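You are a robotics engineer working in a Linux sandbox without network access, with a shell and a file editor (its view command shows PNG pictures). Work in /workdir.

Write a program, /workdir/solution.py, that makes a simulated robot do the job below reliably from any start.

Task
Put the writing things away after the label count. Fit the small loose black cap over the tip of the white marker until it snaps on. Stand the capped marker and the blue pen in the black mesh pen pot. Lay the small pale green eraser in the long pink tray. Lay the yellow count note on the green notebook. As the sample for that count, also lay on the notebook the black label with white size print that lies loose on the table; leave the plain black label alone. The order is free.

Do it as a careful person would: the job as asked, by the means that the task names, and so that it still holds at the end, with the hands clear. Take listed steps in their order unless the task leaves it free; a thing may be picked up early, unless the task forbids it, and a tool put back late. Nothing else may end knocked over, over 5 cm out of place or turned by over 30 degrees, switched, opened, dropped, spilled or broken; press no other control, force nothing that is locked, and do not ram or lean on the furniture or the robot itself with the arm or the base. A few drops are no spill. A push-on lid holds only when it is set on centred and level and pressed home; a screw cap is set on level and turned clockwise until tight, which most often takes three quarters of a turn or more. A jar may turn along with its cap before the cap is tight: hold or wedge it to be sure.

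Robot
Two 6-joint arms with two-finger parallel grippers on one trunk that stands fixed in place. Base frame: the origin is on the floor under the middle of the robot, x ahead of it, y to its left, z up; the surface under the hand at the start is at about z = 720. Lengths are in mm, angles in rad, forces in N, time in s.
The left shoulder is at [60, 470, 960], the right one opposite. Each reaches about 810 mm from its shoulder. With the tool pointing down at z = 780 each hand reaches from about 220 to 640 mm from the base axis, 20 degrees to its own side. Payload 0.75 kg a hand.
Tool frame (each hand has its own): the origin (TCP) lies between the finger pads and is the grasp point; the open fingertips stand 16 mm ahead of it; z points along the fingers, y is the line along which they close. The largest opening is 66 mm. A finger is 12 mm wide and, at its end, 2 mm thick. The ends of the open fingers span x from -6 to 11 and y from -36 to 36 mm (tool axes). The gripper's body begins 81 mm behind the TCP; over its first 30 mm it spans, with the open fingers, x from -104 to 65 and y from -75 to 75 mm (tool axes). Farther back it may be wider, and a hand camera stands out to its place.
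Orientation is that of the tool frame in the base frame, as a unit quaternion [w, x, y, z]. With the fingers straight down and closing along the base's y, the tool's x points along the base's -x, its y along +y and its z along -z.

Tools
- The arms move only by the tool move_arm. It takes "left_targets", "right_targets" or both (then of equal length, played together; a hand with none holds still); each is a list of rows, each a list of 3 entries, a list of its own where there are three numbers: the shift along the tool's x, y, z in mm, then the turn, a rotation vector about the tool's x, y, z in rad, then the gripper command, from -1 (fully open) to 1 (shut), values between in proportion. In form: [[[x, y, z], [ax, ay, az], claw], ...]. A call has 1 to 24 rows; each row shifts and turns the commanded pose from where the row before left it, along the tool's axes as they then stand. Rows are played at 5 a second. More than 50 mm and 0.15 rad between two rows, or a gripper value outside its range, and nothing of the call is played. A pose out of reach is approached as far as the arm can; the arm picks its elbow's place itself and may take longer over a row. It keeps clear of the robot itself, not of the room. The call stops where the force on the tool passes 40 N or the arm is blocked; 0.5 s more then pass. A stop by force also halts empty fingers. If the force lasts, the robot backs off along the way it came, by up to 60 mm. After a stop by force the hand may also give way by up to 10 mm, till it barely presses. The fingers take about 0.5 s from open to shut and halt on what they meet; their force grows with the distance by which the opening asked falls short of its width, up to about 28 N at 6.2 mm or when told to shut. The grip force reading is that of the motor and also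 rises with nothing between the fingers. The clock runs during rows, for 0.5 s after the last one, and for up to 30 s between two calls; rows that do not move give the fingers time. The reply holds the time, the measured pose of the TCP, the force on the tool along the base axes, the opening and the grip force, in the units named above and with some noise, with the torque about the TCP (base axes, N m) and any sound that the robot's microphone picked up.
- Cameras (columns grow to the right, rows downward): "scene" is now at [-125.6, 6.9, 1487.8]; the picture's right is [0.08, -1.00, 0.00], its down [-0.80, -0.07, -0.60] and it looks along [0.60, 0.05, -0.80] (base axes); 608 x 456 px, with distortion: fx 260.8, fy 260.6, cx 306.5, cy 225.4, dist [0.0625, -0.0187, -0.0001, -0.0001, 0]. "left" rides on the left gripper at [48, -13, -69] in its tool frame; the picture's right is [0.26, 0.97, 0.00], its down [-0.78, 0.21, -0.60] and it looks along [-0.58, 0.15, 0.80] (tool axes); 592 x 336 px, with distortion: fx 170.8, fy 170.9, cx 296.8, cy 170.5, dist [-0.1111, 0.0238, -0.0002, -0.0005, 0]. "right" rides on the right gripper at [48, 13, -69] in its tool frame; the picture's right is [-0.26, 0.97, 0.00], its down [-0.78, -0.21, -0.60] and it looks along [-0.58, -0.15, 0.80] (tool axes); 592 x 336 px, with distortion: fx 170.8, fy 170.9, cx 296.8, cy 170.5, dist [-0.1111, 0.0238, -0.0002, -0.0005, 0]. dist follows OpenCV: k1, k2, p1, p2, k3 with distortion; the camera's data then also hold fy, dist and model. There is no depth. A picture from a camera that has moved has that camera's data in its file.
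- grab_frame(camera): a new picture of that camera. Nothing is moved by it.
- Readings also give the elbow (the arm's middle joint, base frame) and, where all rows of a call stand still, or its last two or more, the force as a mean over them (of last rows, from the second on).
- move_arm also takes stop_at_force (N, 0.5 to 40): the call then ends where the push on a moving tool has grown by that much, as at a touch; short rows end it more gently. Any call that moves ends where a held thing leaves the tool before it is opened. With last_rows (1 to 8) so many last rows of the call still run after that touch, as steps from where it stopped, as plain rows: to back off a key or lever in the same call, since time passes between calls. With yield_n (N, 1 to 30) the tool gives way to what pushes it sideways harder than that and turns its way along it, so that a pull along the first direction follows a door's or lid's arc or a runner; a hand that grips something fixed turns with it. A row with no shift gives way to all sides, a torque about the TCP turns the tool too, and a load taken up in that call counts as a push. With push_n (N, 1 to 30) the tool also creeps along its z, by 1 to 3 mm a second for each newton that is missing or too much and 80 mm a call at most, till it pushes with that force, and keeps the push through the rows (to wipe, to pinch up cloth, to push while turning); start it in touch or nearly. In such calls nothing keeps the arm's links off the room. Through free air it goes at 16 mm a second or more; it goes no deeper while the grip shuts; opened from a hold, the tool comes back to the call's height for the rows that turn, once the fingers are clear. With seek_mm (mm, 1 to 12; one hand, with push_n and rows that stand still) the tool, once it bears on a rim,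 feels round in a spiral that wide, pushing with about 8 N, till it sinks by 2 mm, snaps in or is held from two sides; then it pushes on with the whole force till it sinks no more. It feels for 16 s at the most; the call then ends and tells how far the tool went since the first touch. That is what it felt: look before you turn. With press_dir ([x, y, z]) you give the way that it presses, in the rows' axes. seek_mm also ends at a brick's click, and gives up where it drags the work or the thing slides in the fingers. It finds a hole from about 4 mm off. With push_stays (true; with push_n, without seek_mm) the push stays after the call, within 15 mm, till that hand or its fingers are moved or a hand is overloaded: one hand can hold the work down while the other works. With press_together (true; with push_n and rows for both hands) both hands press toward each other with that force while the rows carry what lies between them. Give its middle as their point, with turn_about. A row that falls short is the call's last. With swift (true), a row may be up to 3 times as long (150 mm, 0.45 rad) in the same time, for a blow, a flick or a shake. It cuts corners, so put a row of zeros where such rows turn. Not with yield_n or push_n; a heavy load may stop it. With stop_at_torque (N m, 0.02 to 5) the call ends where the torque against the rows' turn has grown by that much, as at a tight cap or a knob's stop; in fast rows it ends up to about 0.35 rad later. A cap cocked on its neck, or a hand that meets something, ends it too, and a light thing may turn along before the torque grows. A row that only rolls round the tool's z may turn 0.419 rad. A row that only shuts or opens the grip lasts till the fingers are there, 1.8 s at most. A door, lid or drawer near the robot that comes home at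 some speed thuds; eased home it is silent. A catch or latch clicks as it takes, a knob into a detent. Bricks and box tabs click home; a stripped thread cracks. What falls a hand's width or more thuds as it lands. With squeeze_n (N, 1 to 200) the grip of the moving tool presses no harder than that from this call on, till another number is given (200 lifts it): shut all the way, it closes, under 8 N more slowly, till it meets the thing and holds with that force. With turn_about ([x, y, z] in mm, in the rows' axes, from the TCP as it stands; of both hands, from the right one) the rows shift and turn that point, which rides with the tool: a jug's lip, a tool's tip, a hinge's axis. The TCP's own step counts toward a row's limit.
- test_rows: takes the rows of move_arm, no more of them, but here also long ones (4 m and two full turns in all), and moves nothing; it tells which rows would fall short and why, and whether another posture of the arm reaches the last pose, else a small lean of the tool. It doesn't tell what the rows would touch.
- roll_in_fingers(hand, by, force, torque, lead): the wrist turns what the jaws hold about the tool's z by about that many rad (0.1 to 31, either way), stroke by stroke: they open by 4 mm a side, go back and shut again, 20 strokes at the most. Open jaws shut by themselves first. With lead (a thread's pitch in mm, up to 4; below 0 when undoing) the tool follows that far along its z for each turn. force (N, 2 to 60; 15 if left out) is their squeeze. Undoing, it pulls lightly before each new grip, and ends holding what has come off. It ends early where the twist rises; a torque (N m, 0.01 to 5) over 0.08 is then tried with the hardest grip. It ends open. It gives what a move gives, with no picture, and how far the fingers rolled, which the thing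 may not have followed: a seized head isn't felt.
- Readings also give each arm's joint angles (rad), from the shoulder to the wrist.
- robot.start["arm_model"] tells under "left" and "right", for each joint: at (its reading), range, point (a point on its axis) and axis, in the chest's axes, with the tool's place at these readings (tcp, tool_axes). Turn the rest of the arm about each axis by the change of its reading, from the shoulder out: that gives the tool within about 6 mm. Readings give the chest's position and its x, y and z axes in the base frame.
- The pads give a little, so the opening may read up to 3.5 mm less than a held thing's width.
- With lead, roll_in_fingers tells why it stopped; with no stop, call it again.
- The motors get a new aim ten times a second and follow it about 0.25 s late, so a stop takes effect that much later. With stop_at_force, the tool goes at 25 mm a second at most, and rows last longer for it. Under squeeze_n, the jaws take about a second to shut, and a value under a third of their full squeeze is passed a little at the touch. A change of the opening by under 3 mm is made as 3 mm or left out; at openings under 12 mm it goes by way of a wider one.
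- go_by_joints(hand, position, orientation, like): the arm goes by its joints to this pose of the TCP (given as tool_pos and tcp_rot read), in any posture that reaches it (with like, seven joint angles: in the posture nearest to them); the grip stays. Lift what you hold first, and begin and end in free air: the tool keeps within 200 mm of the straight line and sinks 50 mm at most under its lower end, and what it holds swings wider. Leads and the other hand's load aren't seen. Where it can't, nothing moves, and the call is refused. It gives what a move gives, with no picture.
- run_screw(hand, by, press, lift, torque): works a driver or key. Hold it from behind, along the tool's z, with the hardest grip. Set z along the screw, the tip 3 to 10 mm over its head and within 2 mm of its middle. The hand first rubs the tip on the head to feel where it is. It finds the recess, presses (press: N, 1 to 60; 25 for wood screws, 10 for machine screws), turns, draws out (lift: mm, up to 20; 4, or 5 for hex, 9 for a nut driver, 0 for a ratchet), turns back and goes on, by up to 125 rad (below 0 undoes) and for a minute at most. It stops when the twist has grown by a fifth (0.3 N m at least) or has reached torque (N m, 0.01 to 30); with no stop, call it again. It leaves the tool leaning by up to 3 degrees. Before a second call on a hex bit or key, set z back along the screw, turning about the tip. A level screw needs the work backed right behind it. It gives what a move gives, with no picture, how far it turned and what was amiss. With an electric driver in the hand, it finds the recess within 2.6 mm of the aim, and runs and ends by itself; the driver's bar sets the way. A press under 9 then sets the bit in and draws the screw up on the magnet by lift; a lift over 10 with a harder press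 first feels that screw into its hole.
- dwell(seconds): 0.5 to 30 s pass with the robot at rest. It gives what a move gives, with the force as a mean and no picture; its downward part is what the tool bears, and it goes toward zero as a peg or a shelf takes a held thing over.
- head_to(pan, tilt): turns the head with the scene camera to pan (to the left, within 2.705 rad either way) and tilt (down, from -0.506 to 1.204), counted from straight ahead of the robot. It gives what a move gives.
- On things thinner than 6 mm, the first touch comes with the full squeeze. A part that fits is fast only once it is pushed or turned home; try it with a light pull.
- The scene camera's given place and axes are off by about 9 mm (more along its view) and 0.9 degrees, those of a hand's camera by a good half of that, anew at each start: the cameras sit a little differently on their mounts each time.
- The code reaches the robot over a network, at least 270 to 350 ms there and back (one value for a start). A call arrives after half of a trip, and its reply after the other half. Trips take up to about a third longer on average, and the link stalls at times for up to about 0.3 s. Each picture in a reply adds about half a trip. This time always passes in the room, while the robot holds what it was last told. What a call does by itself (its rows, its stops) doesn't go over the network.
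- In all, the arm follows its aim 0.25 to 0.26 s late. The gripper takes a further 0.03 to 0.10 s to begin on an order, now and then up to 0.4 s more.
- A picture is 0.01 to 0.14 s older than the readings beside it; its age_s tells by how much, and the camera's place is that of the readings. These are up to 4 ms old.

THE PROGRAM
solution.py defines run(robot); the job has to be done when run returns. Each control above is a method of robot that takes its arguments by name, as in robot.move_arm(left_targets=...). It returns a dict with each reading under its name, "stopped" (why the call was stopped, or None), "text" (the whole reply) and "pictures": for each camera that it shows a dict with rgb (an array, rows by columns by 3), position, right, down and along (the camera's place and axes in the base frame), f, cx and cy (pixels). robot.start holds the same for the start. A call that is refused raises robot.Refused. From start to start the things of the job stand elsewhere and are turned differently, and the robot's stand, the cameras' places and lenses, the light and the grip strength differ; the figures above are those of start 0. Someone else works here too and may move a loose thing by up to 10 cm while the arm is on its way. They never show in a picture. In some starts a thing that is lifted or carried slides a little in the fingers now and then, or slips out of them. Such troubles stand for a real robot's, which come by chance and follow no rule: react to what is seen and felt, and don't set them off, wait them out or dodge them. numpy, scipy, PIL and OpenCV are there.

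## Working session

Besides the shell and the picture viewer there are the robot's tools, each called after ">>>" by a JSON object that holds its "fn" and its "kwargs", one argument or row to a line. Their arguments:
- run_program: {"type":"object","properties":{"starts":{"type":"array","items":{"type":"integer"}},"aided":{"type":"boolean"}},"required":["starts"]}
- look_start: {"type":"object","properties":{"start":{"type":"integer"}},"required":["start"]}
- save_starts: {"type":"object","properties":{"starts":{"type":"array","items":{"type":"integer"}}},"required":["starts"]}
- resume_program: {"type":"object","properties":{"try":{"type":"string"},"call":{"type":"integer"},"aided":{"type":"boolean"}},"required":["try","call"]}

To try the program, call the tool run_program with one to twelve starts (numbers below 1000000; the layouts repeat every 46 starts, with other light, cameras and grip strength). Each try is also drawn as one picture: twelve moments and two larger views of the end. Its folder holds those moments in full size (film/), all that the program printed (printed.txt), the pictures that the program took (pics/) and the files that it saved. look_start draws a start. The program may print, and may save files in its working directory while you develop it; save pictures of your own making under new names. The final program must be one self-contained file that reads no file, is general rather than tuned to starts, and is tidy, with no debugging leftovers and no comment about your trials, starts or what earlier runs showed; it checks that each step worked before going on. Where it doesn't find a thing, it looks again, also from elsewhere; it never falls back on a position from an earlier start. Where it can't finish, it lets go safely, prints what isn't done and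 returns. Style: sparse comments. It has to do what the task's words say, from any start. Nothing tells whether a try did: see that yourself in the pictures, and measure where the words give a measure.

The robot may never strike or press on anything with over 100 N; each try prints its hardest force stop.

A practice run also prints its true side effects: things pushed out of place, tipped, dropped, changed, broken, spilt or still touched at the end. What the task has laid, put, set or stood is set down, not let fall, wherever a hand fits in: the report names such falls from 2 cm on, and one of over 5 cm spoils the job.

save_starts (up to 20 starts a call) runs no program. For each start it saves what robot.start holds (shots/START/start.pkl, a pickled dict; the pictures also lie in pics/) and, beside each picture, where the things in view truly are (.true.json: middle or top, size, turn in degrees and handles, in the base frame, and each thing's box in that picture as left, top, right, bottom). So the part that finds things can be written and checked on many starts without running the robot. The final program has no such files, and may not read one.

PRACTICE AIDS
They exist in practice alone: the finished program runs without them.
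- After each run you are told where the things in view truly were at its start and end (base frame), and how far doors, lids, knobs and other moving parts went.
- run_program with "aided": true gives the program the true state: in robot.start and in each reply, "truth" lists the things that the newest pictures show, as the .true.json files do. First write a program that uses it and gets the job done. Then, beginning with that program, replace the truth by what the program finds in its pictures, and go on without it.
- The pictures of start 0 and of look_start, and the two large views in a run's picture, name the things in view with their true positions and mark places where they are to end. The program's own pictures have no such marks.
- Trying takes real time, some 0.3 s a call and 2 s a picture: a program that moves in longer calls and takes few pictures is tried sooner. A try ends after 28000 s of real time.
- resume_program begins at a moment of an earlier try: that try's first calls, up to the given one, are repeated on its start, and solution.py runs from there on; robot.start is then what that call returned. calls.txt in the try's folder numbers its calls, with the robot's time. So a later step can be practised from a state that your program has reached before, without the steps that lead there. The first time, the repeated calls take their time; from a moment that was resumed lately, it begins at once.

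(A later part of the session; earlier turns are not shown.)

```bash
cd /workdir && cat src/p1_geo.py src/p2_arm.py
```

```text
"""Tidy the writing things after the label count.

Both arms are first calibrated against the table from their own pictures. All
poses are then true base-frame poses of the point between the fingertips.
"""
import collections
import contextlib
import copy
import functools
import itertools

import cv2
import numpy as np
from scipy.ndimage import map_coordinates
from scipy.optimize import least_squares
from scipy.spatial import cKDTree
from scipy.spatial.transform import Rotation

TABLE = 720.0
OPEN = 66.0
TIP = np.array([3.4, 0.0, 16.0])  # between the fingertips, in the tool frame
BODY = 97.0  # from the fingertips back to the gripper's body
X, Y, Z = np.eye(3)


class Trouble(Exception):
    """A step did not work out."""


class Blocked(Trouble):
    """A step is out of reach, or there is no room for it yet."""


# ---------------------------------------------------------------- geometry

def norm(v):
    return float(np.linalg.norm(v))


def unit(v):
    return np.asarray(v, float) / max(norm(v), 1e-9)


def rot(v):
    return cv2.Rodrigues(np.asarray(v, float))[0]


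def rotvec(R):
    return Rotation.from_matrix(R).as_rotvec()


def heading(angle):
    return np.array([np.cos(angle), np.sin(angle), 0.0])


def bearing(v):
    return float(np.arctan2(v[1], v[0]))


def level(v):
    return np.array([v[0], v[1], 0.0])


def at_height(p, z):
    return np.array([p[0], p[1], z], float)


def downward(yaw=0.0, lean=0.0, toward=0.0):
    """Fingers down, turned by yaw, then leaning to point toward a bearing."""
    return rot(lean * np.cross(heading(toward), Z)) @ rot(yaw * Z) @ np.diag([-1.0, 1.0, -1.0])


def frame(x, z):
    """Axes with the first along x and the last as near to z as can be."""
    y = unit(np.cross(z, x))
    return np.c_[unit(x), y, np.cross(unit(x), y)]


def corners(xs, ys, zs):
    return np.array(list(itertools.product(xs, ys, zs)), float)


def ramp(x, low, high):
    return np.clip((x - low) / (high - low), 0, 1)


def turn_onto(a, b):
    axis = np.cross(a, b)
    return rot(unit(axis) * np.arctan2(norm(axis), np.dot(a, b)))


class View:
    """A picture with its camera's lens and pose."""

    def __init__(self, pic):
        self.rgb = pic["rgb"]
        self.p = np.array(pic["position"], float)
        u, _, vt = np.linalg.svd(np.array([pic["right"], pic["down"], pic["along"]], float).T)
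        self.R = u @ vt
        self.f = np.array([pic["f"], pic.get("fy", pic["f"])], float)
        self.c = np.array([pic["cx"], pic["cy"]], float)
        self.dist = np.array(pic.get("dist", np.zeros(5)), float)
        self.clear = np.ones(self.rgb.shape[:2], np.uint8)

    def within(self, p, R):
        """The same picture, with its pose told in another frame."""
        view = copy.copy(self)
        view.p, view.R, view.colours, view.light = R.T @ (self.p - p), R.T @ self.R, self.colours, self.light
        return view

    def distort(self, n):
        k1, k2, p1, p2, k3 = self.dist
        x, y = n[..., 0], n[..., 1]
        r2 = x * x + y * y
        g = 1 + np.minimum(r2, 6) * (k1 + np.minimum(r2, 6) * (k2 + np.minimum(r2, 6) * k3))
        return np.stack([x * g + 2 * p1 * x * y + p2 * (r2 + 2 * x * x),
                         y * g + p1 * (r2 + 2 * y * y) + 2 * p2 * x * y], -1)

    def project(self, points):
        q = (np.asarray(points, float) - self.p) @ self.R
        n = np.clip(q[..., :2] / np.maximum(q[..., 2:], 1e-3), -20, 20)
        return self.distort(n) * self.f + self.c

    def ray(self, uv):
        t = (np.asarray(uv, float) - self.c) / self.f
        n = t.copy()
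        for _ in range(20):
            n += 0.8 * (t - self.distort(n))
        return np.concatenate([n, np.ones_like(n[..., :1])], -1) @ self.R.T

    def sample(self, points, image=None, how=cv2.INTER_LINEAR):
        uv = self.project(points).astype(np.float32)
        return cv2.remap(self.rgb if image is None else image, uv[..., 0], uv[..., 1], how)

    def sees(self, points):
        return self.sample(points, self.clear, cv2.INTER_NEAREST) > 0

    def hide(self, pieces):
        """Mask what these convex bodies cover."""
        covered = np.zeros_like(self.clear)
        for piece in pieces:
            piece = piece[(piece - self.p) @ self.R[:, 2] > 5]
            if len(piece) > 2:
                outline = cv2.convexHull(np.clip(self.project(piece), -9999, 9999).astype(np.int32))
                cv2.fillConvexPoly(covered, outline, 1)
        self.clear[grow(covered, 2)] = 0

    def light(self):
        """The picture, smoothed, in units of the wood's brightness."""
        rgb = cv2.GaussianBlur(self.rgb.astype(np.float32), (0, 0), 0.7)
        wood = rgb[woody(rgb)][:, 0]
        return rgb / np.float32(np.clip(np.percentile(wood, 65), 110, 210) if len(wood) > 500 else 155)

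    def colours(self):
        """How well each pixel fits each colour."""
        r, g, b = np.moveaxis(self.light + np.float32(0.02), -1, 0)
        u, v = np.log(g / r), np.log(b / g)
        dark = ramp(np.maximum(r, b) - 0.5 * np.clip(u, -0.5, 0), 0.66, 0.46)
        grey = ramp(u + v, -0.85, -0.5) * ramp(u, -0.5, -0.36) * ramp(g, 0.85, 0.62)
        return {"white": ramp(u, -0.26, -0.14) * ramp(u, 0.12, 0.04) * ramp(v, -0.36, -0.2) * ramp(g, 0.45, 0.65),
                "yellow": ramp(u, -0.38, -0.26) * ramp(u, 0.2, 0.08) * ramp(v, -0.5, -0.8),
                "green": ramp(u, 0.08, 0.22) * ramp(v, -0.18, -0.3),
                "teal": ramp(u, 0.2, 0.35) * ramp(v, -0.3, -0.2) * ramp(v, 0.2, 0.1),
                "mint": ramp(u, -0.06, 0.07) * ramp(u, 0.38, 0.28) * ramp(v, -0.36, -0.24)
                * ramp(v, 0.15, 0.05) * ramp(g, 0.4, 0.6),
                "blue": ramp(u, -0.25, -0.05) * ramp(v, 0.08, 0.25),
                "pink": ramp(u, -0.45, -0.62) * ramp(v, -0.15, 0.05),
                "black": np.maximum(dark, grey) * ramp(u, 0.3, 0.15),
                "wood": ramp(u, -0.2, -0.32) * ramp(v, -0.15, -0.3) * ramp(r, 0.2, 0.35)}


def woody(rgb):
    r, g, b = np.moveaxis(rgb.astype(np.float32), -1, 0)
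    return (r > 1.17 * g + 3) & (g > 1.06 * b) & (r > 35)


def grid(x0, x1, y0, y1, step, z=TABLE):
    x, y = np.meshgrid(np.arange(x0, x1, step), np.arange(y0, y1, step), indexing="ij")
    return np.stack([x, y, np.full(x.shape, float(z))], -1)


def disc(radius):
    return cv2.getStructuringElement(cv2.MORPH_ELLIPSE, (2 * int(radius) + 1,) * 2)


def grow(mask, radius):
    return cv2.dilate(mask.astype(np.uint8), disc(radius)) > 0


def shrink(mask, radius):
    return cv2.erode(mask.astype(np.uint8), disc(radius)) > 0


# ---------------------------------------------------------------- arms

def finger_pieces(width, length=BODY):
    """Corners of convex pieces of both fingers, in the fingertip frame."""
    cuts = [b for b in (0, 15, 30, 45, 60, BODY) if b <= length]
    return [np.array([[x, side * (width / 2 + min(y, 42)), -b] for b in ends
                      for x in (-5.1 - 0.33 * b, 5.1 + 0.21 * b)
                      for y in (0.09 * b, 1 + 0.42 * b + 1.1 * max(0, b - 30))])
            for side in (-1, 1) for ends in zip(cuts, cuts[1:])]


def hand_pieces(width):
    return finger_pieces(width) + [corners((25, 62), (-34, 34), (-72, -BODY)),
                                   corners((-107, 62), (-75, 75), (-BODY, -135)),
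                                   corners((-70, 70), (-50, 50), (-135, -240))]


@functools.lru_cache(None)
def hand_points(width):
    """Points spread through the hand, in the fingertip frame."""
    cloud = []
    for piece in hand_pieces(width):
        t = np.linspace(0, 1, 3 if np.ptp(piece, axis=0).max() < 100 else 7)
        mix = np.c_[1 - t, t]
        cloud.append(np.einsum("ai,bj,ck,ijkd->abcd", mix, mix, mix, piece.reshape(2, 2, 2, 3)).reshape(-1, 3))
    return np.vstack(cloud)


class Arm:
    """Kinematics, error model and motion of one arm."""

    # joint offsets, shift and turn of the base and of the tool, sag of four joints
    SPREAD = np.r_[[0.03] * 6, [3.0] * 3, [0.01] * 3, [1.0] * 3, [0.008] * 3, 0.002, 0.003, 0.01, 0.01]
    # how far a joint trails its aim, going up and going down
    FRICTION = [[0.002, 0.011, 0.006, 0.002, 0.004, 0.002], [-0.002, -0.028, -0.008, -0.002, -0.005, -0.002]]
    STIFFNESS = np.array([200.0, 160.0, 200.0, 80.0, 80.0, 80.0])  # N m / rad

    def __init__(self, robot, side):
        self.robot, self.side = robot, side
        self.sign = 1 if side == "left" else -1
        model = robot.start["arm_model"][side]
        point, at = np.array(model["point"]), np.array(model["at"])
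        self.shoulder = point[1] + robot.start["chest position"]
        upper = point[3] - point[1]
        self.links = norm(upper), norm(point[5] - point[3]), norm(np.array(model["tcp"]) - point[5])
        self.bend = np.arctan2(upper[:2] @ heading(-self.sign * at[0])[:2], upper[2]) - at[1]
        self.limits = np.array(model["range"])[[0, 1, 3, 4, 5, 6]]
        self.errors = np.zeros(len(self.SPREAD))
        self.senses = np.array([-self.sign, 1, 1, -self.sign, 1, -self.sign])
        self.snapped = False
        self.take(robot.start)
        self.aim, self.goal = self.q.copy(), self.q.copy()
        self.drive, self.offset, self.lead = np.zeros(6), np.zeros(6), np.array(self.FRICTION)
        self.opening, self.load = self.width, None
        view = View(robot.start["pictures"][side])
        p, R = self.forward(self.q)
        self.given_mount = R.T @ (view.p - p), R.T @ view.R
        self.mount = self.given_mount[0] - TIP, self.given_mount[1]

    def take(self, reply):
        q = np.array(reply[self.side + "_joint angles"])[[0, 1, 3, 4, 5, 6]] * self.senses
        p = self.forward(q)[0]
        J = np.array([self.forward(q + 1e-4 * step)[0] - p for step in np.eye(6)]).T / 1e-4
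        self.q = q + np.linalg.pinv(J) @ (reply[self.side + "_tool_pos"] - p)
        self.width = reply[self.side + "_grip_width"]
        self.grip = reply[self.side + "_grasp_force"]
        self.force = np.array(reply[self.side + "_force"])
        self.snapped |= "heard: snap" in reply["text"]
        self.reply = reply

    def forward(self, q):
        base = rot(q[0] * Z)
        fore = base @ rot((q[1] + q[2]) * Y)
        R = fore @ rot(q[3] * Z) @ rot(q[4] * Y) @ rot(q[5] * Z)
        upper = base @ [np.sin(q[1] + self.bend), 0, np.cos(q[1] + self.bend)]
        return self.shoulder + self.links[0] * upper + self.links[1] * fore[:, 2] + self.links[2] * R[:, 2], R

    def inverse(self, p, R, near=None):
        """Joints for a pose as the motors read it, and the reach left over."""
        a, b, c = self.links
        w = p - c * R[:, 2] - self.shoulder
        d = min(norm(w), a + b - 1e-3)
        elbow = np.arccos(np.clip((d * d - a * a - b * b) / (2 * a * b), -1, 1))
        upper = np.arctan2(norm(w[:2]), w[2]) - np.arctan2(b * np.sin(elbow), a + b * np.cos(elbow))
        M = (rot(bearing(w) * Z) @ rot((upper + elbow) * Y)).T @ R
        wrist = np.array([np.arctan2(M[1, 2], M[0, 2]), np.arccos(np.clip(M[2, 2], -1, 1)),
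                          np.arctan2(M[2, 1], -M[2, 0])])
        if near is not None:
            both = np.array([wrist, wrist * [1, -1, 1] + [np.pi, 0, np.pi]])
            both = (both - near[3:] + np.pi) % (2 * np.pi) - np.pi
            wrist = near[3:] + both[np.argmin(np.abs(both).sum(1))]
        return np.r_[bearing(w), upper - self.bend, elbow + self.bend, wrist], a + b - norm(w)

    def pose(self, q=None, errors=None):
        """True pose of the fingertips at these joint readings."""
        q = self.q if q is None else q
        e = self.errors if errors is None else errors
        fore = q[1] + q[2]
        hand = 0.9 * (np.sin(fore) * np.cos(q[4]) + np.cos(fore) * np.sin(q[4]) * np.cos(q[3]))
        load = np.array([7 * np.sin(q[1] + self.bend) + 4 * np.sin(fore) + hand, 4 * np.sin(fore) + hand,
                         -0.9 * np.sin(fore) * np.sin(q[4]) * np.sin(q[3]),
                         0.9 * (np.sin(fore) * np.cos(q[4]) * np.cos(q[3]) + np.cos(fore) * np.sin(q[4]))])
        p, R = self.forward(q + e[:6] + np.r_[0, e[18:] * (load - [8, 4, 0, 0]), 0])
        B = rot(e[9:12])
        return self.shoulder + e[6:9] + B @ (p + R @ (TIP + e[12:15]) - self.shoulder), B @ R @ rot(e[15:18])

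    def solve(self, p, R, near=None, spare=4.0):
        """Joint readings that truly put the fingertips at this pose, or None."""
        rp, rR = p - R @ TIP, R
        for _ in range(4):
            q, left = self.inverse(rp, rR, near)
            if left < -40:
                return None
            near = q
            (tp, tR), (fp, fR) = self.pose(q), self.forward(q)
            rR = R @ tR.T @ fR
            rp = p + R @ tR.T @ (fp - tp)
        q, left = self.inverse(rp, rR, near)
        inside = np.all(q > self.limits[:, 0] + 0.06) and np.all(q < self.limits[:, 1] - 0.06)
        return q if inside and left > spare and q[4] > 0.2 else None

    def camera(self, q=None, errors=None):
        p, R = self.pose(q, errors)
        return p + R @ self.mount[0], R @ self.mount[1]

    def hold(self, thing):
        """Take this to be where the held thing is now."""
        p, R = self.pose()
        self.load = thing.at(R.T @ (thing.p - p), R.T @ thing.R)

    def held(self, q=None):
        p, R = self.pose(q)
        return self.load.at(p + R @ self.load.p, R @ self.load.R)

    def pose_for(self, thing):
        """Pose of the hand that puts its load there."""
        R = thing.R @ self.load.R.T
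        return thing.p - R @ self.load.p, R

    def pieces(self):
        p, R = self.pose()
        return [p + piece @ R.T for piece in hand_pieces(self.width)]

    def look(self):
        view = View(self.robot.grab_frame(camera=self.side)["pictures"][self.side])
        R = view.R @ self.given_mount[1].T
        view.q = self.q = self.inverse(view.p - R @ self.given_mount[0], R, self.q)[0]
        view.arm, view.width = self, self.width
        self.locate(view)
        return view

    def locate(self, view):
        """Give a picture of this hand its true pose, and mask the fingers in it."""
        view.p, view.R = self.camera(view.q)
        p, R = self.pose(view.q)
        view.clear[:] = 1
        links = [corners((-30, -5), side * (view.width / 2 + np.array([6, y])), (-55, -85))
                 for side in (-1, 1) for y in (40, 75)]
        view.hide([p + piece @ R.T for piece in finger_pieces(view.width, 60) + links])

    def rows(self, aims, openings):
        rows, (p, R) = [], self.forward(self.aim)
        for q, opening in zip(aims, openings):
            p1, R1 = self.forward(q)
            claw = float(np.clip(1 - 2 * opening / OPEN, -1, 1))
            rows.append([(R.T @ (p1 - p)).tolist(), rotvec(R.T @ R1).tolist(), claw])
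            p, R = p1, R1
        return rows

    def send(self, aims, openings=None, **options):
        """Command these joint aims. Returns why the call stopped, if it did."""
        openings = [self.opening] * len(aims) if openings is None else openings
        self.opening = openings[-1]
        steps = [(q, opening) for before, aim, opening in zip([self.aim] + list(aims), aims, openings)
                 for q in self.between(before, aim, 48.0, 0.145)]
        for k in range(0, len(steps), 24):
            aims, openings = zip(*steps[k:k + 24])
            reply = self.robot.move_arm(**{self.side + "_targets": self.rows(aims, openings)}, **options)
            self.take(reply)
            self.aim = aims[-1].copy()
            why = reply["stopped"] or ("out of reach" if "out of reach" in reply["text"] else None)
            if why:
                self.aim, self.drive = self.q.copy(), np.zeros(6)
                self.resync()
                return why
        return None

    def resync(self):
        """Plan on from where the arm really is."""
        self.goal, self.offset = self.q.copy(), np.clip(self.aim - self.q, *self.lead[::-1])

    def follow(self, path, rest=1, push=None, **options):
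        """Go along a path of joint vectors, leading each joint by its friction."""
        aims, before, start = [], self.goal, self.q.copy()
        for q in path:
            way = np.where(abs(q - before) > 0.0005, np.sign(q - before), self.drive)
            self.offset = np.where(way != self.drive, np.where(way > 0, *self.lead), self.offset)
            self.drive, before = way, q
            aims.append(q + self.offset + (0 if push is None else self.leaning(push, q)))
        self.goal = path[-1].copy()
        why = self.send(aims + aims[-1:] * rest, **options)
        if push is None and not why:
            lag = np.clip(self.aim - self.q, -0.08, 0.08)
            known = ((self.q - start) * self.drive > 0.003) | ((self.goal - self.q) * self.drive > 0.001)
            self.offset = np.where(known, lag, self.offset)
            self.lead = np.where(known & [self.drive > 0, self.drive < 0], lag, self.lead)
        return why

    def between(self, q0, q1, step=30.0, turn=0.115):
        for n in itertools.count(1):
            path = np.linspace(q0, q1, n + 1)
            poses = [self.forward(q) for q in path]
            if all(norm(a[0] - b[0]) < step and np.trace(a[1].T @ b[1]) > 1 + 2 * np.cos(turn)
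                   for a, b in zip(poses, poses[1:])):
                return list(path[1:])

    def straight(self, p, R=None, step=25.0, start=None):
        """Joint path along a straight line, or None."""
        q = self.goal if start is None else start
        p0, R0 = self.pose(q)
        turn = rotvec(R0.T @ (R0 if R is None else R))
        n = int(max(norm(p - p0) / step, norm(turn) / 0.09)) + 1
        path = []
        for t in np.arange(1, n + 1) / n:
            q = self.solve(p0 + t * (p - p0), R0 @ rot(t * turn), q, spare=0.5)
            if q is None:
                return None
            path.append(q)
        return path

    def line(self, p, R=None, step=25.0, **options):
        path = self.straight(np.asarray(p, float), R, step)
        if path is None:
            raise Trouble(f"the {self.side} hand can't reach")
        return self.follow(path, **options)

    def jacobian(self, q):
        p, R = self.pose(q)
        moved = [self.pose(q + 1e-4 * step) for step in np.eye(6)]
        return np.array([np.r_[p1 - p, rotvec(R1 @ R.T)] for p1, R1 in moved]).T / 1e-4

    def settle(self, within=0.8, tries=4, slack=Z, give=0.3):
        """Nudge the fingertips onto the goal, sparing the joints that stick most."""
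        goal = self.goal.copy()
        p1, R1 = self.pose(goal)
        care = np.eye(6) * ([1.0] * 3 + [45.0] * 3)
        care[:3, :3] -= (1 - give) * np.outer(slack, slack)
        for k in range(tries + 1):
            p, R = self.pose()
            miss = care @ np.r_[p1 - p, rotvec(R1 @ R.T)]
            if norm(miss[:3]) < within and norm(miss[3:]) < 1.2 or k == tries:
                break
            J, options = care @ self.jacobian(self.q), []
            for used in itertools.product((0, 1), repeat=3):
                used = np.r_[used, 1, 1, 1]
                step = np.linalg.solve((J * used).T @ (J * used) + 200 * np.eye(6), (J * used).T @ miss)
                turning = used[:3] * np.where(step * self.drive < 0, 1, 0.1)[:3]
                options.append((norm(J @ step - miss) + turning @ [0.3, 3.0, 1.2], len(options), step))
            step = min(options)[2]
            step[abs(step) < 0.0012] = 0
            self.goal, self.offset = self.q.copy(), self.aim - self.q
            if self.follow([self.q + step]):
                return False
        self.goal, self.offset = goal, self.aim - goal
        return norm(miss[:3]) < 2 * within

    def leaning(self, force, q):
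        """Change of the joint aims that pushes with this force and moves nothing."""
        return self.jacobian(q)[:3].T @ force / 1000 / self.STIFFNESS

    def press(self, force, steps=3, **options):
        step = self.leaning(force, self.q)
        return self.send([self.aim + step * min(k / steps, 1) for k in range(1, steps + 2)], **options)

    def lift_off(self, height=8.0):
        """Rise by the shoulder alone, so that nothing drags while it sticks."""
        rise = np.array([0, -1, 0, 0, 0.5, 0]) * height / norm((self.pose()[0] - self.shoulder)[:2])
        self.goal = self.q.copy()
        self.offset = np.where(np.arange(6) == 1, self.aim - self.q, np.clip(self.aim - self.q, *self.lead[::-1]))
        for _ in range(4):
            z = self.pose()[0][2]
            why = self.follow([self.goal + rise * k / 3 for k in (1, 2, 3)])
            self.goal = self.q.copy()
            if why or self.pose()[0][2] > z + 0.4 * height:
                return why

    def fingers(self, opening, steps=1, rest=2, **options):
        openings = list(np.linspace(min(self.width, OPEN), opening, steps + 1)[1:]) + [opening] * rest
        return self.send([self.aim] * len(openings), openings, **options)
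```

```bash
cd /workdir && cat src/p3_calib.py src/p4_things.py
```

```text
# ---------------------------------------------------------------- calibration

def finger_edges(width):
    """Straight silhouette edges of the fingers, in the fingertip frame."""
    for side in (-1, 1):
        def back(b):
            return np.array([-5.1 - 0.33 * b, side * (width / 2 + 0.09 * b), -b])

        def front(b):
            return np.array([5.1 + 0.21 * b, side * (width / 2 + 0.44 + 0.42 * b), -b])
        yield np.linspace(back(2), back(40), 16), -side
        yield np.linspace([-3.5, side * width / 2, 0], [3.5, side * width / 2, 0], 8), side
        yield np.linspace(front(4), front(24), 12), side


def fit_mount(arm, views):
    """Find where the camera sits relative to the fingertips, from their outline."""
    image = np.mean([v.rgb[..., 0].astype(np.float32) - 0.5 * v.rgb[..., 2] for v in views], 0)
    image = cv2.GaussianBlur(image, (0, 0), 0.7)
    lens = View(arm.robot.start["pictures"][arm.side])
    p0, R0 = arm.given_mount[0] - TIP, arm.given_mount[1]
    edges = list(finger_edges(np.mean([v.width for v in views])))

    def outline(x):
        lens.p, lens.R = p0 + x[:3], rot(x[3:]) @ R0
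        points, normals = [], []
        for edge, side in edges:
            uv = lens.project(edge)
            t = np.gradient(uv, axis=0)
            points.append(uv)
            normals.append(side * np.c_[t[:, 1], -t[:, 0]] / np.linalg.norm(t, axis=1)[:, None])
        return np.vstack(points), np.vstack(normals)

    def brightness(uv):
        return map_coordinates(image, [uv[..., 1], uv[..., 0]], order=1)

    def contrast(x):
        uv, n = outline(np.r_[x, 0, 0, 0])
        return np.sum(brightness(uv + 3 * n) - brightness(uv - 3 * n))

    x = np.r_[max(itertools.product(np.arange(-12, 13, 2), np.arange(-12, 13, 2), np.arange(-21, 22, 3)),
                  key=contrast), 0.0, 0.0, 0.0]
    for reach in (5, 3, 2):
        uv, n = outline(x)
        probe = uv[:, None] + np.arange(-reach, reach + 0.1, 0.1)[None, :, None] * n[:, None]
        rise = brightness(probe + 0.6 * n[:, None]) - brightness(probe - 0.6 * n[:, None])
        seen = probe[np.arange(len(uv)), rise.argmax(1)]

        def misfit(x):
            uv, n = outline(x)
            return np.r_[((uv - seen) * n).sum(1), x[3:] / 0.012]
        x = least_squares(misfit, x, loss="cauchy", f_scale=reach / 4).x
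    arm.mount = p0 + x[:3], rot(x[3:]) @ R0


def table_texture(view, points, step):
    """Band-passed top view of the table, and where it can be trusted."""
    rgb = view.sample(points)
    smooth = cv2.GaussianBlur(rgb, (0, 0), 1).astype(np.float32)
    wood = woody(smooth)
    ok = view.sees(points) & (view.p[2] - TABLE > 0.42 * np.linalg.norm(points - view.p, axis=-1))
    if step < 2.5:
        wood |= smooth[..., 1] > 2 * smooth[..., 2] + 40
        raised = (smooth[..., 2] > smooth[..., 0] + 15) | (smooth.min(-1) > 1.3 * np.median(smooth[wood & ok][:, 0]))
        raised = grow(shrink(raised, 2 / step), 14 / step)
        ok &= shrink(grow(wood & ok, 9 / step), 12 / step) & ~raised
    weight = ok.astype(np.float32)
    log = np.log(rgb.astype(np.float32) + 15) * weight[..., None]

    def blurred(sigma):
        return cv2.GaussianBlur(log, (0, 0), sigma) / (cv2.GaussianBlur(weight, (0, 0), sigma)[..., None] + 1e-4)
    if step < 2:
        return (blurred(0.9) - blurred(4))[..., :2].mean(-1) * weight, ok, wood
    return (blurred(0.9) - blurred(8)) * weight[..., None], ok, wood


def match_views(views, step, half, reach, least):
    """Pairs of rays that see the same patch of the table."""
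    points = grid(130, 680, -540, 420, step)
    maps = [table_texture(v, points, step) for v in views]
    size = (2 * half + 1,) * 2
    usable = [(cv2.blur(ok.astype(np.float32), size) > 0.97) & (cv2.blur(wood.astype(np.float32), size) > 0.4)
              & (step > 2 or hasattr(v, "arm")) for v, (_, ok, wood) in zip(views, maps)]
    rng, pairs, m = np.random.default_rng(0), [], half + reach
    for a, b in itertools.product(range(m, points.shape[0] - m, half), range(m, points.shape[1] - m, half)):
        seen = list(rng.permutation([k for k, u in enumerate(usable) if u[a, b]]))
        for i, j in zip(seen, seen[1:] + seen[:1]):
            patch = maps[i][0][a - half:a + half + 1, b - half:b + half + 1]
            if i == j or (step > 2.5 and patch.std() < 0.08):
                continue
            s = cv2.matchTemplate(maps[j][0][a - m:a + m + 1, b - m:b + m + 1], patch, cv2.TM_CCOEFF_NORMED)
            _, top, _, (v, u) = cv2.minMaxLoc(s)
            if top < least or not (0 < u < 2 * reach and 0 < v < 2 * reach):
                continue
            s = s[u - 1:u + 2, v - 1:v + 2].astype(float)
            mixed = (s[2, 0] + s[0, 2] - s[2, 2] - s[0, 0]) / 4
            curve = np.array([[2 * top - s[2, 1] - s[0, 1], mixed], [mixed, 2 * top - s[1, 2] - s[1, 0]]])
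            sharp, axes = np.linalg.eigh(curve)
            if sharp[0] > 1e-4:
                fine = np.clip(np.linalg.solve(curve, [(s[2, 1] - s[0, 1]) / 2, (s[1, 2] - s[1, 0]) / 2]), -1, 1)
                there = points[a, b] + step * np.r_[fine + [u - reach, v - reach], 0]
                weight = (axes * np.sqrt(sharp / (1.02 - top))) @ axes.T / step * (1 if step > 2 else 3)
                pairs.append((i, j, (points[a, b] - views[i].p) @ views[i].R,
                              (there - views[j].p) @ views[j].R, weight))
    return [np.array(column) for column in zip(*pairs)]


def table_hits(p, R, rays):
    """Where camera rays meet the table, and how that changes with the camera's pose."""
    d = np.einsum("nij,nj->ni", R, rays)
    v = d * ((TABLE - p[:, 2]) / d[:, 2])[:, None]
    change = np.concatenate([np.tile(np.eye(3), (len(v), 1, 1)),
                             np.stack([np.cross(axis, v) for axis in np.eye(3)], -1)], -1)
    return (p + v)[:, :2], change[:, :2] - (d[:, :2] / d[:, 2:])[:, :, None] * change[:, 2:]


def calibrate(arms, views):
    """Fit both arms' errors and the head camera's pose so that all pictures of the table agree."""
    n, k = len(views), len(Arm.SPREAD)
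    fixed = [(v.p, v.R) for v in views]
    own = [[0.35] * 3 + [0.0012] * 3 if hasattr(v, "arm") else [9.0] * 3 + [0.015] * 3 for v in views]
    spread = np.r_[Arm.SPREAD, Arm.SPREAD, np.ravel(own)]
    x = np.r_[arms[0].errors, arms[1].errors, np.zeros(6 * n)]

    def place():
        chain = np.zeros((6 * n, len(x)))
        chain[:, 2 * k:] = np.eye(6 * n)
        for i, view in enumerate(views):
            p, R = fixed[i]
            if hasattr(view, "arm"):
                first = k * arms.index(view.arm)
                p, R = view.arm.camera(view.q, x[first:first + k])
                for j in range(k):
                    p1, R1 = view.arm.camera(view.q, x[first:first + k] + 1e-4 * np.eye(k)[j])
                    chain[6 * i:6 * i + 6, first + j] = np.r_[p1 - p, cv2.Rodrigues(R1 @ R.T)[0].ravel()] / 1e-4
            shift = x[2 * k + 6 * i:2 * k + 6 * i + 6]
            view.p, view.R = p + shift[:3], rot(shift[3:]) @ R
        return chain

    place()
    for stage in ((3, 10, 16, 0.6), (3, 10, 7, 0.6), (2.1, 10, 5, 0.6), (1.3, 13, 5, 0.5), (1.1, 14, 3, 0.5)):
        pairs = match_views(views, *stage)
        if not pairs or len(pairs[0]) < 40:
            raise Trouble("too little of the table was seen")
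        i, j, ray_i, ray_j, weight = pairs
        for _ in range(12):
            chain = place()
            p, R = np.array([v.p for v in views]), np.array([v.R for v in views])
            (hit_i, d_i), (hit_j, d_j) = table_hits(p[i], R[i], ray_i), table_hits(p[j], R[j], ray_j)
            r = np.einsum("nab,nb->na", weight, hit_i - hit_j)
            size = np.linalg.norm(r, axis=1)
            scale = max(1.0, 1.5 * np.median(size))
            w = 1 / np.sqrt(scale ** 2 + size ** 2)
            J = np.zeros((len(i), 2, n, 6))
            J[np.arange(len(i)), :, i], J[np.arange(len(i)), :, j] = weight @ d_i, -weight @ d_j
            for m in (i, j):  # lowering the cameras must not pass for a better fit
                J[np.arange(len(i)), :, m, 2] -= r / (p[i, 2] + p[j, 2] - 2 * TABLE)[:, None]
            J = (J * w[:, None, None, None]).reshape(-1, 6 * n)
            x = x - np.linalg.solve(chain.T @ (J.T @ J) @ chain + np.diag(spread ** -2.0),
                                    chain.T @ (J.T @ (r * w[:, None]).ravel()) + x / spread ** 2)
        place()
    arms[0].errors, arms[1].errors = x[:k], x[k:2 * k]
    return float(np.median(size)), len(size)


# ---------------------------------------------------------------- things

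def rod(colour, *profile):
    """A round part along x, from pairs of place and radius."""
    ring = np.linspace(0, 2 * np.pi, 24, endpoint=False)
    return colour, np.array([[x, r * np.cos(a), r * np.sin(a)] for x, r in profile for a in ring])


def block(colour, *size):
    return colour, corners(*[(-s / 2, s / 2) for s in size])


SHAPES = {
    "marker": [rod("white", (-64.5, 6.7), (38, 6.7)), rod("white", (38, 5.3), (47, 5.3), (57, 3.2)),
               rod("black", (57, 1.8), (64.5, 0.9))],
    "capped marker": [rod("white", (-64.5, 6.7), (38, 6.7)), rod("black", (38, 7), (71, 7))],
    "pen": [rod("blue", (-19, 4.8), (60, 4.8)), rod("black", (-56, 4.8), (-19, 4.8)),
            rod("white", (-71, 0.8), (-56, 3.8)), rod("white", (60, 2.3), (71, 2.3))],
    "cap": [rod("black", (-16.5, 7), (16.5, 7))],
    "pot": [rod("black", (-49, 40), (-43, 40)), rod("black", (46, 40), (49, 40))],
    "eraser": [block("mint", 23.5, 9.5, 7)],
    "note": [block("yellow", 45, 44, 0.6)],
    "label": [block("black", 25, 14, 0.6)],
    "notebook": [block("green", 150, 208, 13)],
    "tray": [block("pink", 420, 43, 11)],
}
FIXTURES = ("notebook", "tray", "pot")
# mixes of red, green and blue that drop at a part's edge
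CONTRAST = {"white": (0, 0, 1), "yellow": (0, 1, -1), "green": (-1, 1, 0), "mint": (-0.6, 1, 0),
            "blue": (-0.6, 0, 1), "pink": (0, -1, 1), "black": (-0.6, -0.4, 0)}
ON_TABLE = np.array([[15, 0, 0, 0, 0, 0], [0, 15, 0, 0, 0, 0], [0, 0, 0, 0, 0, 0.3]])


def outward(tangents):
    return tangents[:, ::-1] * [1, -1] / (np.linalg.norm(tangents, axis=1)[:, None] + 1e-9)


class Thing:
    """A body of convex parts at a pose."""

    def __init__(self, kind, p, R=np.eye(3), parts=None):
        self.kind, self.p, self.R = kind, np.asarray(p, float), R
        self.parts = parts or SHAPES[kind]
        points = np.vstack([points for _, points in self.parts])
        self.low, self.high = points.min(0), points.max(0)
        self.round, self.colour = len(points) > 8, self.parts[0][0]
        self.painted = np.vstack([points for colour, points in self.parts if colour == self.colour])
        self.match = self.score = 0.0

    @property
    def axis(self):
        return self.R[:, 0]

    @property
    def upright(self):
        return abs(self.axis[2]) > 0.9

    @property
    def merit(self):
        return self.match + 0.5 * self.score

    def at(self, p, R=None):
        return Thing(self.kind, p, self.R if R is None else R, self.parts)

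    def along(self, x):
        return self.p + x * self.axis

    @property
    def bottom(self):
        return float(np.vstack(self.pieces())[:, 2].min())

    def pieces(self):
        return [self.p + points @ self.R.T for _, points in self.parts]

    def distance(self, points):
        q = np.abs((points - self.p) @ self.R - (self.high + self.low) / 2)
        half = (self.high - self.low) / 2
        q = np.stack([q[..., 0], np.hypot(q[..., 1], q[..., 2])], -1) - half[:2] if self.round else q - half
        return np.linalg.norm(np.maximum(q, 0), axis=-1) + np.minimum(q.max(-1), 0)

    def outline(self, view):
        """Points of its silhouette in a view, with their outward normals and colours."""
        eye = (view.p - self.p) @ self.R
        facing = frame(np.clip(eye, self.low, self.high) - eye + 1e-6, (0.3, 0.5, 0.8))

        def flat(points):
            q = (points - eye) @ facing
            return np.float32(170 * q[:, 1:] / np.maximum(q[:, :1], 1e-3))

        hulls = [points[cv2.convexHull(flat(points), returnPoints=False).ravel()] for _, points in self.parts]
        for (colour, _), hull in zip(self.parts, hulls):
            ring = np.vstack([hull, hull[:1]])
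            arc = np.r_[0, np.cumsum(np.linalg.norm(np.diff(ring, axis=0), axis=1))]
            local = np.stack([np.interp(np.linspace(0, arc[-1], 500), arc, c) for c in ring.T], -1)
            here = view.project(self.p + local @ self.R.T)
            t = np.diff(here, axis=0)
            length = np.linalg.norm(t, axis=1) + 1e-9
            run = np.cumsum(length * np.all(abs(here[1:] - view.c) < view.c, 1))
            count = int(min(run[-1] / 2.5, 90))
            rows = np.searchsorted(run, (np.arange(count) + 0.5) * run[-1] / max(count, 1))
            beyond = flat(local[rows]) + outward(flat(local[rows + 1]) - flat(local[rows]))
            for (paint, _), other in zip(self.parts, hulls):
                nearer = norm(other.mean(0) - eye) < norm(hull.mean(0) - eye)
                if other is not hull and self.kind != "pot" and (paint == colour or nearer):
                    edge = flat(other)
                    free = np.array([cv2.pointPolygonTest(edge, spot, False) < 0 for spot in beyond.tolist()], bool)
                    rows, beyond = rows[free], beyond[free]
            yield colour, local[rows], here[rows], outward(t[rows])

    def edges(self, view, reach):
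        """Its outline's points, where the view shows the edge for each, and how clearly."""
        found = []
        for colour, local, here, normals in self.outline(view):
            steps = np.arange(-reach, reach + 0.1, 0.25)
            probe = (here[:, None] + steps[:, None] * normals[:, None]).astype(np.float32)
            if len(probe):
                def read(image, shift, how=cv2.INTER_LINEAR):
                    return cv2.remap(image, (probe + shift * normals[:, None]).astype(np.float32), None, how)
                drop = (read(view.light, -0.9) - read(view.light, 0.9)) @ CONTRAST[colour]
                clear = read(view.clear, 0, cv2.INTER_NEAREST) > 0
                drop *= clear * (0.3 + 0.7 * read(view.colours[colour], -1.8))
                best = np.argmax(drop * (1 - 0.4 * (steps / reach) ** 2), 1)
                rows = np.flatnonzero(clear[:, abs(steps) < 2.1].all(1))
                found.append((local[rows], probe[rows, best[rows]], normals[rows],
                              ramp(drop[rows, best[rows]], 0.015, 0.06)))
        return [np.concatenate(column) for column in zip(*found)] if found else None

    def fit(self, views, freedom=ON_TABLE, reaches=(6, 4, 2.5)):
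        """The thing, moved onto its outline in the views. Rows of freedom are likely shifts and turns."""
        def moved(x):
            return self.at(self.p + (x @ freedom)[:3], rot((x @ freedom)[3:]) @ self.R)

        def misses(x):
            p, R = self.p + (x @ freedom)[:3], rot((x @ freedom)[3:]) @ self.R
            return np.concatenate([((view.project(p + local @ R.T) - spots) * normals).sum(1)
                                   for view, (local, spots, normals, _) in seen])

        x = np.zeros(len(freedom))
        for reach in reaches:
            seen = [(view, e) for view in views if (e := moved(x).edges(view, reach)) and len(e[0])]
            if not seen:
                return self.at(self.p)
            clearly = np.concatenate([e[3] for _, e in seen])
            for _ in range(4):
                r = misses(x)
                J = np.array([misses(x + 0.01 * d) - r for d in np.eye(len(x))]).T / 0.01
                w = clearly / (1 + (3.5 * r / reach) ** 2)
                x = x - np.linalg.solve((J.T * w) @ J + np.eye(len(x)), (J.T * w) @ r + x)
        thing = moved(x)
        thing.match = float(np.sum(clearly * np.exp(-(misses(x) / 1.6) ** 2)) / max(len(clearly), 12))
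        return thing

    def fit_either_way(self, views):
        """Like fit, but a lying stick is also tried end for end."""
        guesses = [self]
        if len(self.parts) > 1 and not self.upright:
            ends = self.painted[:, 0].min() + self.painted[:, 0].max()
            guesses.append(self.at(self.along(ends), rot(np.pi * Z) @ self.R))
        return max((guess.fit(views) for guess in guesses), key=lambda thing: thing.match)


def box(xs, ys, zs):
    low, high = np.array([xs, ys, zs], float).T
    return Thing("box", (low + high) / 2, parts=[block("black", *(high - low))])


def top_view(views, points, colours, unseen=0.0):
    """Share of some colours at these points, the nearer and steeper views counting more."""
    total, weight = 1e-12 * unseen, 1e-12
    for view in views:
        rays = view.p - points
        w = view.sees(points) * np.maximum(rays[..., 2], 0) ** 3 / np.sum(rays * rays, -1) ** 2.25
        share = view.sample(points, np.max([view.colours[colour] for colour in colours], 0))
        total, weight = total + w * share, weight + w
    return (total / weight).astype(np.float32)


def search(model, views, area, step, others=()):
    """Places in an area where the model, turned about the vertical, shows its colour; the best first."""
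    size = model.high[1] if model.upright else norm(model.high[:2] - model.low[:2]) / 2
    half = int((size + 9) / step)
    bounds = np.add(area, np.array([-1, 1, -1, 1]) * half * step)
    layers = []
    for z in model.p[2] + (np.array([0.9, 0, -0.9]) * model.high[0] if model.upright else np.zeros(1)):
        points = grid(*bounds, step, z)
        taken = np.any([other.distance(points) < 3 for other in others], 0)
        layers.append(top_view(views, points, [model.colour]) * ~taken)
    ground = top_view(views, points, {"wood", "yellow", "pink", "green", "teal"} - {model.colour}, 0.8)
    ground[taken | (model.kind in FIXTURES)] = 1
    turns = np.linspace(0, np.pi, 1 if model.upright else int(np.clip(size / 1.7, 12, 48)), endpoint=False)
    scores = []
    for turn in turns:
        flat = (model.painted @ (rot(turn * Z) @ model.R).T)[:, 1::-1] / step + half
        body = np.zeros((2 * half + 1,) * 2, np.float32)
        cv2.fillConvexPoly(body, cv2.convexHull(np.int32(8 * flat)), 1, shift=3)
        rim = np.float32(grow(body, 8 / step) & ~grow(body, 2 / step))
        scores.append(cv2.filter2D(np.mean(layers, 0), -1, body / body.sum() - rim / rim.sum())
                      * ramp(cv2.filter2D(ground, -1, rim / rim.sum()), 0.45, 0.8))
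    scores = np.array(scores)[:, half:-half, half:-half]
    best, points = scores.max(0), points[half:-half, half:-half]
    for _ in range(4):
        i, j = np.unravel_index(best.argmax(), best.shape)
        yield float(best[i, j]), model.at(at_height(points[i, j], model.p[2]),
                                          rot(turns[scores[:, i, j].argmax()] * Z) @ model.R)
        best[np.linalg.norm(points - points[i, j], axis=-1) < 12 + size / 2] = -1


def resting(kind, floor=TABLE, upright=False):
    """A model of a thing as it rests on a surface."""
    thing = Thing(kind, np.zeros(3), frame(Z, X) if upright else np.eye(3))
    return thing.at((floor - thing.bottom) * Z)
```

```bash
cd /workdir && cat src/p5_desk.py
```

```text
# ---------------------------------------------------------------- the desk

DECK = box((-200, 160), (-600, 600), (600, 833))
# fingertip position, then yaw, lean and its bearing in degrees, for the left hand; the right one mirrors it
SURVEY = [(300, 250, 870, 0, 0, 0), (380, 100, 870, -50, 10, -50), (300, 40, 860, -110, 25, -80),
          (330, 0, 870, 60, 10, -70), (380, 60, 860, 100, 35, -60), (290, 160, 900, 50, 15, 100),
          (400, 150, 870, -10, 0, 0)]
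PARK = (240, 470, 960, 0, 0, 0)


def station(arm, place):
    mirror = np.array([1, arm.sign, 1, arm.sign, 1, arm.sign])
    return (mirror * place)[:3].astype(float), downward(*np.radians(mirror * place)[3:])


def around(p, within):
    return np.repeat(p[:2], 2) + within * np.array([-1, 1, -1, 1])


def best_views(views, thing, count=4):
    def sight(view):
        seen = view.sees(np.vstack(thing.pieces())[None]).mean()
        return (0.1 + seen) * (view.p[2] - TABLE) / norm(view.p - thing.p) ** 2
    return sorted(views, key=sight)[-count:]


class Desk:
    """What lies where, and how the hands get about."""

    def __init__(self, robot):
        self.robot = robot
        self.arms = self.left, self.right = Arm(robot, "left"), Arm(robot, "right")
        self.things, self.fixed, self.leave = {}, [DECK], []
        self.near = self.back = self.end = self.head = self.last_view = None

    def other(self, arm):
        return self.right if arm is self.left else self.left

    def look(self, arm=None):
        view = arm.look() if arm else View(self.robot.grab_frame(camera="scene")["pictures"]["scene"])
        if not arm and self.head:
            view.p, view.R = self.head
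        self.mask(view, arm)
        view.hands = {each: each.pose() for each in self.arms}
        self.last_view = view
        return view

    def mask(self, view, arm):
        view.hide([corners((x, x + 60), (y, y + 60), (833,)) for x in (-20, 40, 100) for y in range(-600, 600, 60)])
        view.hide([piece for other in self.arms if other is not arm for piece in other.pieces()])

    def survey(self):
        """Calibrate on the table, and learn where it ends and where the clutter begins."""
        views = []
        for arm in self.arms:
            arm.opening = OPEN
            arm.follow(arm.between(arm.goal, arm.solve(*station(arm, PARK))))
        for arm in self.arms:
            arm.take(self.robot.head_to(pan=0.0, tilt=0.98) if arm is self.left else self.left.reply)
        views.append(View(self.robot.grab_frame(camera="scene")["pictures"]["scene"]))
        self.mask(views[0], None)
        for arm in self.arms:
            own = []
            for place in SURVEY + [PARK]:
                arm.follow(arm.between(arm.goal, arm.solve(*station(arm, place))), rest=2)
                own += [arm.look()] * (place is not PARK)
            fit_mount(arm, own)
            for view in own:
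                arm.locate(view)
                self.mask(view, arm)
            views += own
        calibrate(self.arms, views)
        self.head = views[0].p, views[0].R
        self.measure(views)
        return views

    def measure(self, views):
        points = grid(120, 720, -520, 200, 4)
        wood = np.median(top_view(views, points, ["wood"]), 1) > 0.5
        _, labels, stats, _ = cv2.connectedComponentsWithStats(np.uint8(top_view(views, points, ["teal"]) > 0.5))
        if len(stats) < 2 or not wood.any():
            raise Trouble("the table wasn't recognised")
        mat = points[labels == 1 + stats[1:, 4].argmax()]
        self.near = points[wood.argmax(), 0, 0]
        self.back = min(np.percentile(mat[:, 0], 2), self.near + 325)
        strip = grid(self.near + 20, self.back, 200, 640, 4)
        bare = np.mean(top_view(views, strip, ["wood", "green"]) > 0.5, 0) > 0.25
        self.end = strip[0, np.flatnonzero(np.r_[True, bare[1:]])[-1], 1]
        self.fence(np.percentile(mat[:, 1], 98))

    def fence(self, left):
        """Keep out of the tubs and bags that stand behind and beside the cutting mat."""
        self.fixed += [box((self.back + 10, 1100), (left + 220, 600), (TABLE, TABLE + 74)),
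                       box((self.back + 75, 1100), (-900, 600), (TABLE, TABLE + 74)),
                       box((self.back + 30, 1100), (-900, left - 130), (TABLE, TABLE + 103)),
                       box((self.back + 110, 1100), (-900, left - 40), (TABLE, TABLE + 280))]

    def obstacles(self, ignore=()):
        return self.fixed + [thing for name, thing in self.things.items() if name not in ignore]

    def clearance(self, arm, width, ignore=(), alone=False, bare=False):
        """A function that tells the room around the hand and its load at a pose."""
        obstacles, other = self.obstacles(ignore), self.other(arm)
        p, R = station(other, PARK) if alone else other.pose()
        partner = cKDTree(p + hand_points(round(other.width)) @ R.T)
        hand = hand_points(round(width))
        upper = np.flatnonzero(hand[:, 2] < -25)
        if arm.load and not bare:
            ends = np.vstack(arm.load.pieces())
            hand = np.vstack([hand, ends[::3], np.linspace(arm.load.along(arm.load.low[0]),
                                                           arm.load.along(arm.load.high[0]), 12)])

        def room(p, R):
            points = p + hand @ R.T
            return min(points[upper, 2].min() - TABLE, partner.query(points, distance_upper_bound=60)[0].min() - 8,
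                       *(thing.distance(points).min() for thing in obstacles))
        return room

    def choose(self, arm, options, width, ignore=(), via=(45 * Z,), **how):
        """Of (cost, position, orientation) the cheapest that has reach and room, also when shifted by via."""
        room, best = self.clearance(arm, width, ignore, **how), (np.inf, None)
        for cost, p, R in sorted(options, key=lambda option: option[0]):
            if cost > best[0]:
                break
            if norm(level(p - 216 * R[:, 2] - arm.shoulder)) > 600:
                continue
            q = arm.solve(p, R)
            if q is None or any(arm.solve(p + shift, R, q) is None for shift in via):
                continue
            gap = min(room(p + t * shift, R) for shift in via for t in np.linspace(0, 1, 2 + int(norm(shift) / 25)))
            cost += 12 * ramp(gap, 18, 3) ** 2 + 4 * ramp(q[1], 1.06, 1.16) + 3 * ramp(q[4], 0.5, 0.2)
            cost += 4 * ramp(abs(q[5]), 2.6, 3.0)
            if gap > 3 and cost < best[0]:
                best = cost, (p, R)
        if best[1] is None:
            raise Blocked(f"no room or reach for the {arm.side} hand")
        return best[1]

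    def travel(self, arm, p, R, ignore=(), **options):
        """Go to a pose by the lowest way that has room."""
        goal = arm.solve(np.asarray(p, float), R)
        if goal is None:
            raise Blocked(f"the {arm.side} hand can't reach")
        room = self.clearance(arm, max(arm.opening, arm.width), ignore)

        def raised(q, z):
            p, R = arm.pose(q)
            inward = unit(level(arm.shoulder - p))
            paths = (arm.straight(at_height(p + pull * inward, max(z, p[2])), R, 30, q) for pull in (0, 30, 70, 120))
            return next(filter(None, paths), [q])

        def margin(path):
            poses = [arm.pose(q) for q in path]
            return min(min(room(p, R), arm.held(q).bottom - TABLE + 10 if arm.load else 99)
                       for (p, R), q in zip(poses, path))

        ways = []
        for z in TABLE + np.array([40, 70, 110, 150, 190, 240, 290]):
            up, down = raised(arm.goal, z), raised(goal, z)[::-1]
            across = arm.between(up[-1], down[0])
            ways.append((margin(across), len(ways), up + up[-1:] + across + down + [goal]))
            if ways[-1][0] > 22:
                break
        gap, _, path = max(ways)
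        if gap < 3:
            raise Blocked(f"no free way for the {arm.side} hand")
        self.check(arm, arm.follow(path, **options))

    def check(self, arm, why=None):
        if why:
            raise Trouble(f"the {arm.side} arm stopped: {why}")

    def visit(self, arm, place):
        p, R = station(arm, place)
        if self.clearance(arm, max(arm.opening, arm.width))(p, R) < 15:
            raise Blocked(f"no room for the {arm.side} hand")
        self.travel(arm, p, R)

    def park(self, arm):
        if norm(arm.pose()[0] - station(arm, PARK)[0]) > 30:
            self.visit(arm, PARK)

    def find(self, kind, views, area=None, floor=TABLE, upright=False, ignore=()):
        """The best fit of a thing in an area of the bare table or another floor, or None."""
        model = resting(kind, floor, upright)
        zone = np.array([self.near + 12, self.back + 50, -620, self.end - 10])
        if area is not None:
            zone = np.c_[np.maximum(zone[::2], area[::2]), np.minimum(zone[1::2], area[1::2])].ravel()
        ignore = (kind, *ignore) + (() if kind in ("label", "cap") else ("note",))
        others = self.leave + [thing for name, thing in self.things.items() if name not in ignore]
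        fits = []
        for score, guess in search(model, views, zone, 4 if kind in FIXTURES else 2, others):
            if score > 0.1:
                fits.append(guess.fit_either_way(best_views(views, guess)))
                fits[-1].score = score
        return max((fit for fit in fits if fit.merit > (0.55 if kind in FIXTURES else 0.68)),
                   key=lambda fit: fit.merit, default=None)

    def refind(self, kind, views, within=125):
        """Look for a thing around where it was. Tells how far it has moved."""
        old = self.things[kind]
        new = old.fit_either_way(views)
        if new.match < 0.75:
            found = self.find(kind, views, around(old.p, within), old.bottom, old.upright)
            new = found if found and found.match > new.match + 0.08 else new
        if new.match < 0.45:
            raise Trouble(f"the {kind} isn't where it was")
        self.things[kind] = new
        return norm(new.p - old.p) + 0.5 * new.high[0] * norm(new.axis - old.axis)

    def approach(self, arm, kind, grips, width, rise=42.0, via=()):
        """Bring the open fingers over a thing, and return the pose for the grip."""
        for _ in range(4):
            old = self.things[kind]
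            p, R = self.choose(arm, grips(old), width, [kind], (rise * Z, *via))
            arm.opening = width
            self.travel(arm, p + rise * Z, R)
            if self.refind(kind, [self.look(arm)]) < 7:
                new = self.things[kind]
                turn = new.R @ old.R.T
                return new.p + turn @ (p - old.p), turn @ R
        raise Trouble(f"the {kind} keeps moving")

    def lower(self, arm, p, R, last=9.0):
        self.check(arm, arm.line(p + last * Z, R, step=12))
        arm.settle(1.0)
        self.check(arm, arm.line(p, R, step=4))
        arm.settle(1.0, tries=2)


def leaning_grips(p, closing, pitches, rolls=(0,), width=0.0, both_ways=True):
    """Options for fingertips just over p that close along a level direction."""
    for flip, pitch, roll in itertools.product((1, -1) if both_ways else (1,), np.radians(pitches), np.radians(rolls)):
        R = frame(flip * np.cross(closing, -Z), -Z) @ rot(roll * X) @ rot(pitch * Y)
        yield 6 * abs(pitch) + 25 * abs(roll), p + (5 * abs(np.sin(pitch)) + width / 2 * abs(np.sin(roll))) * Z, R
```

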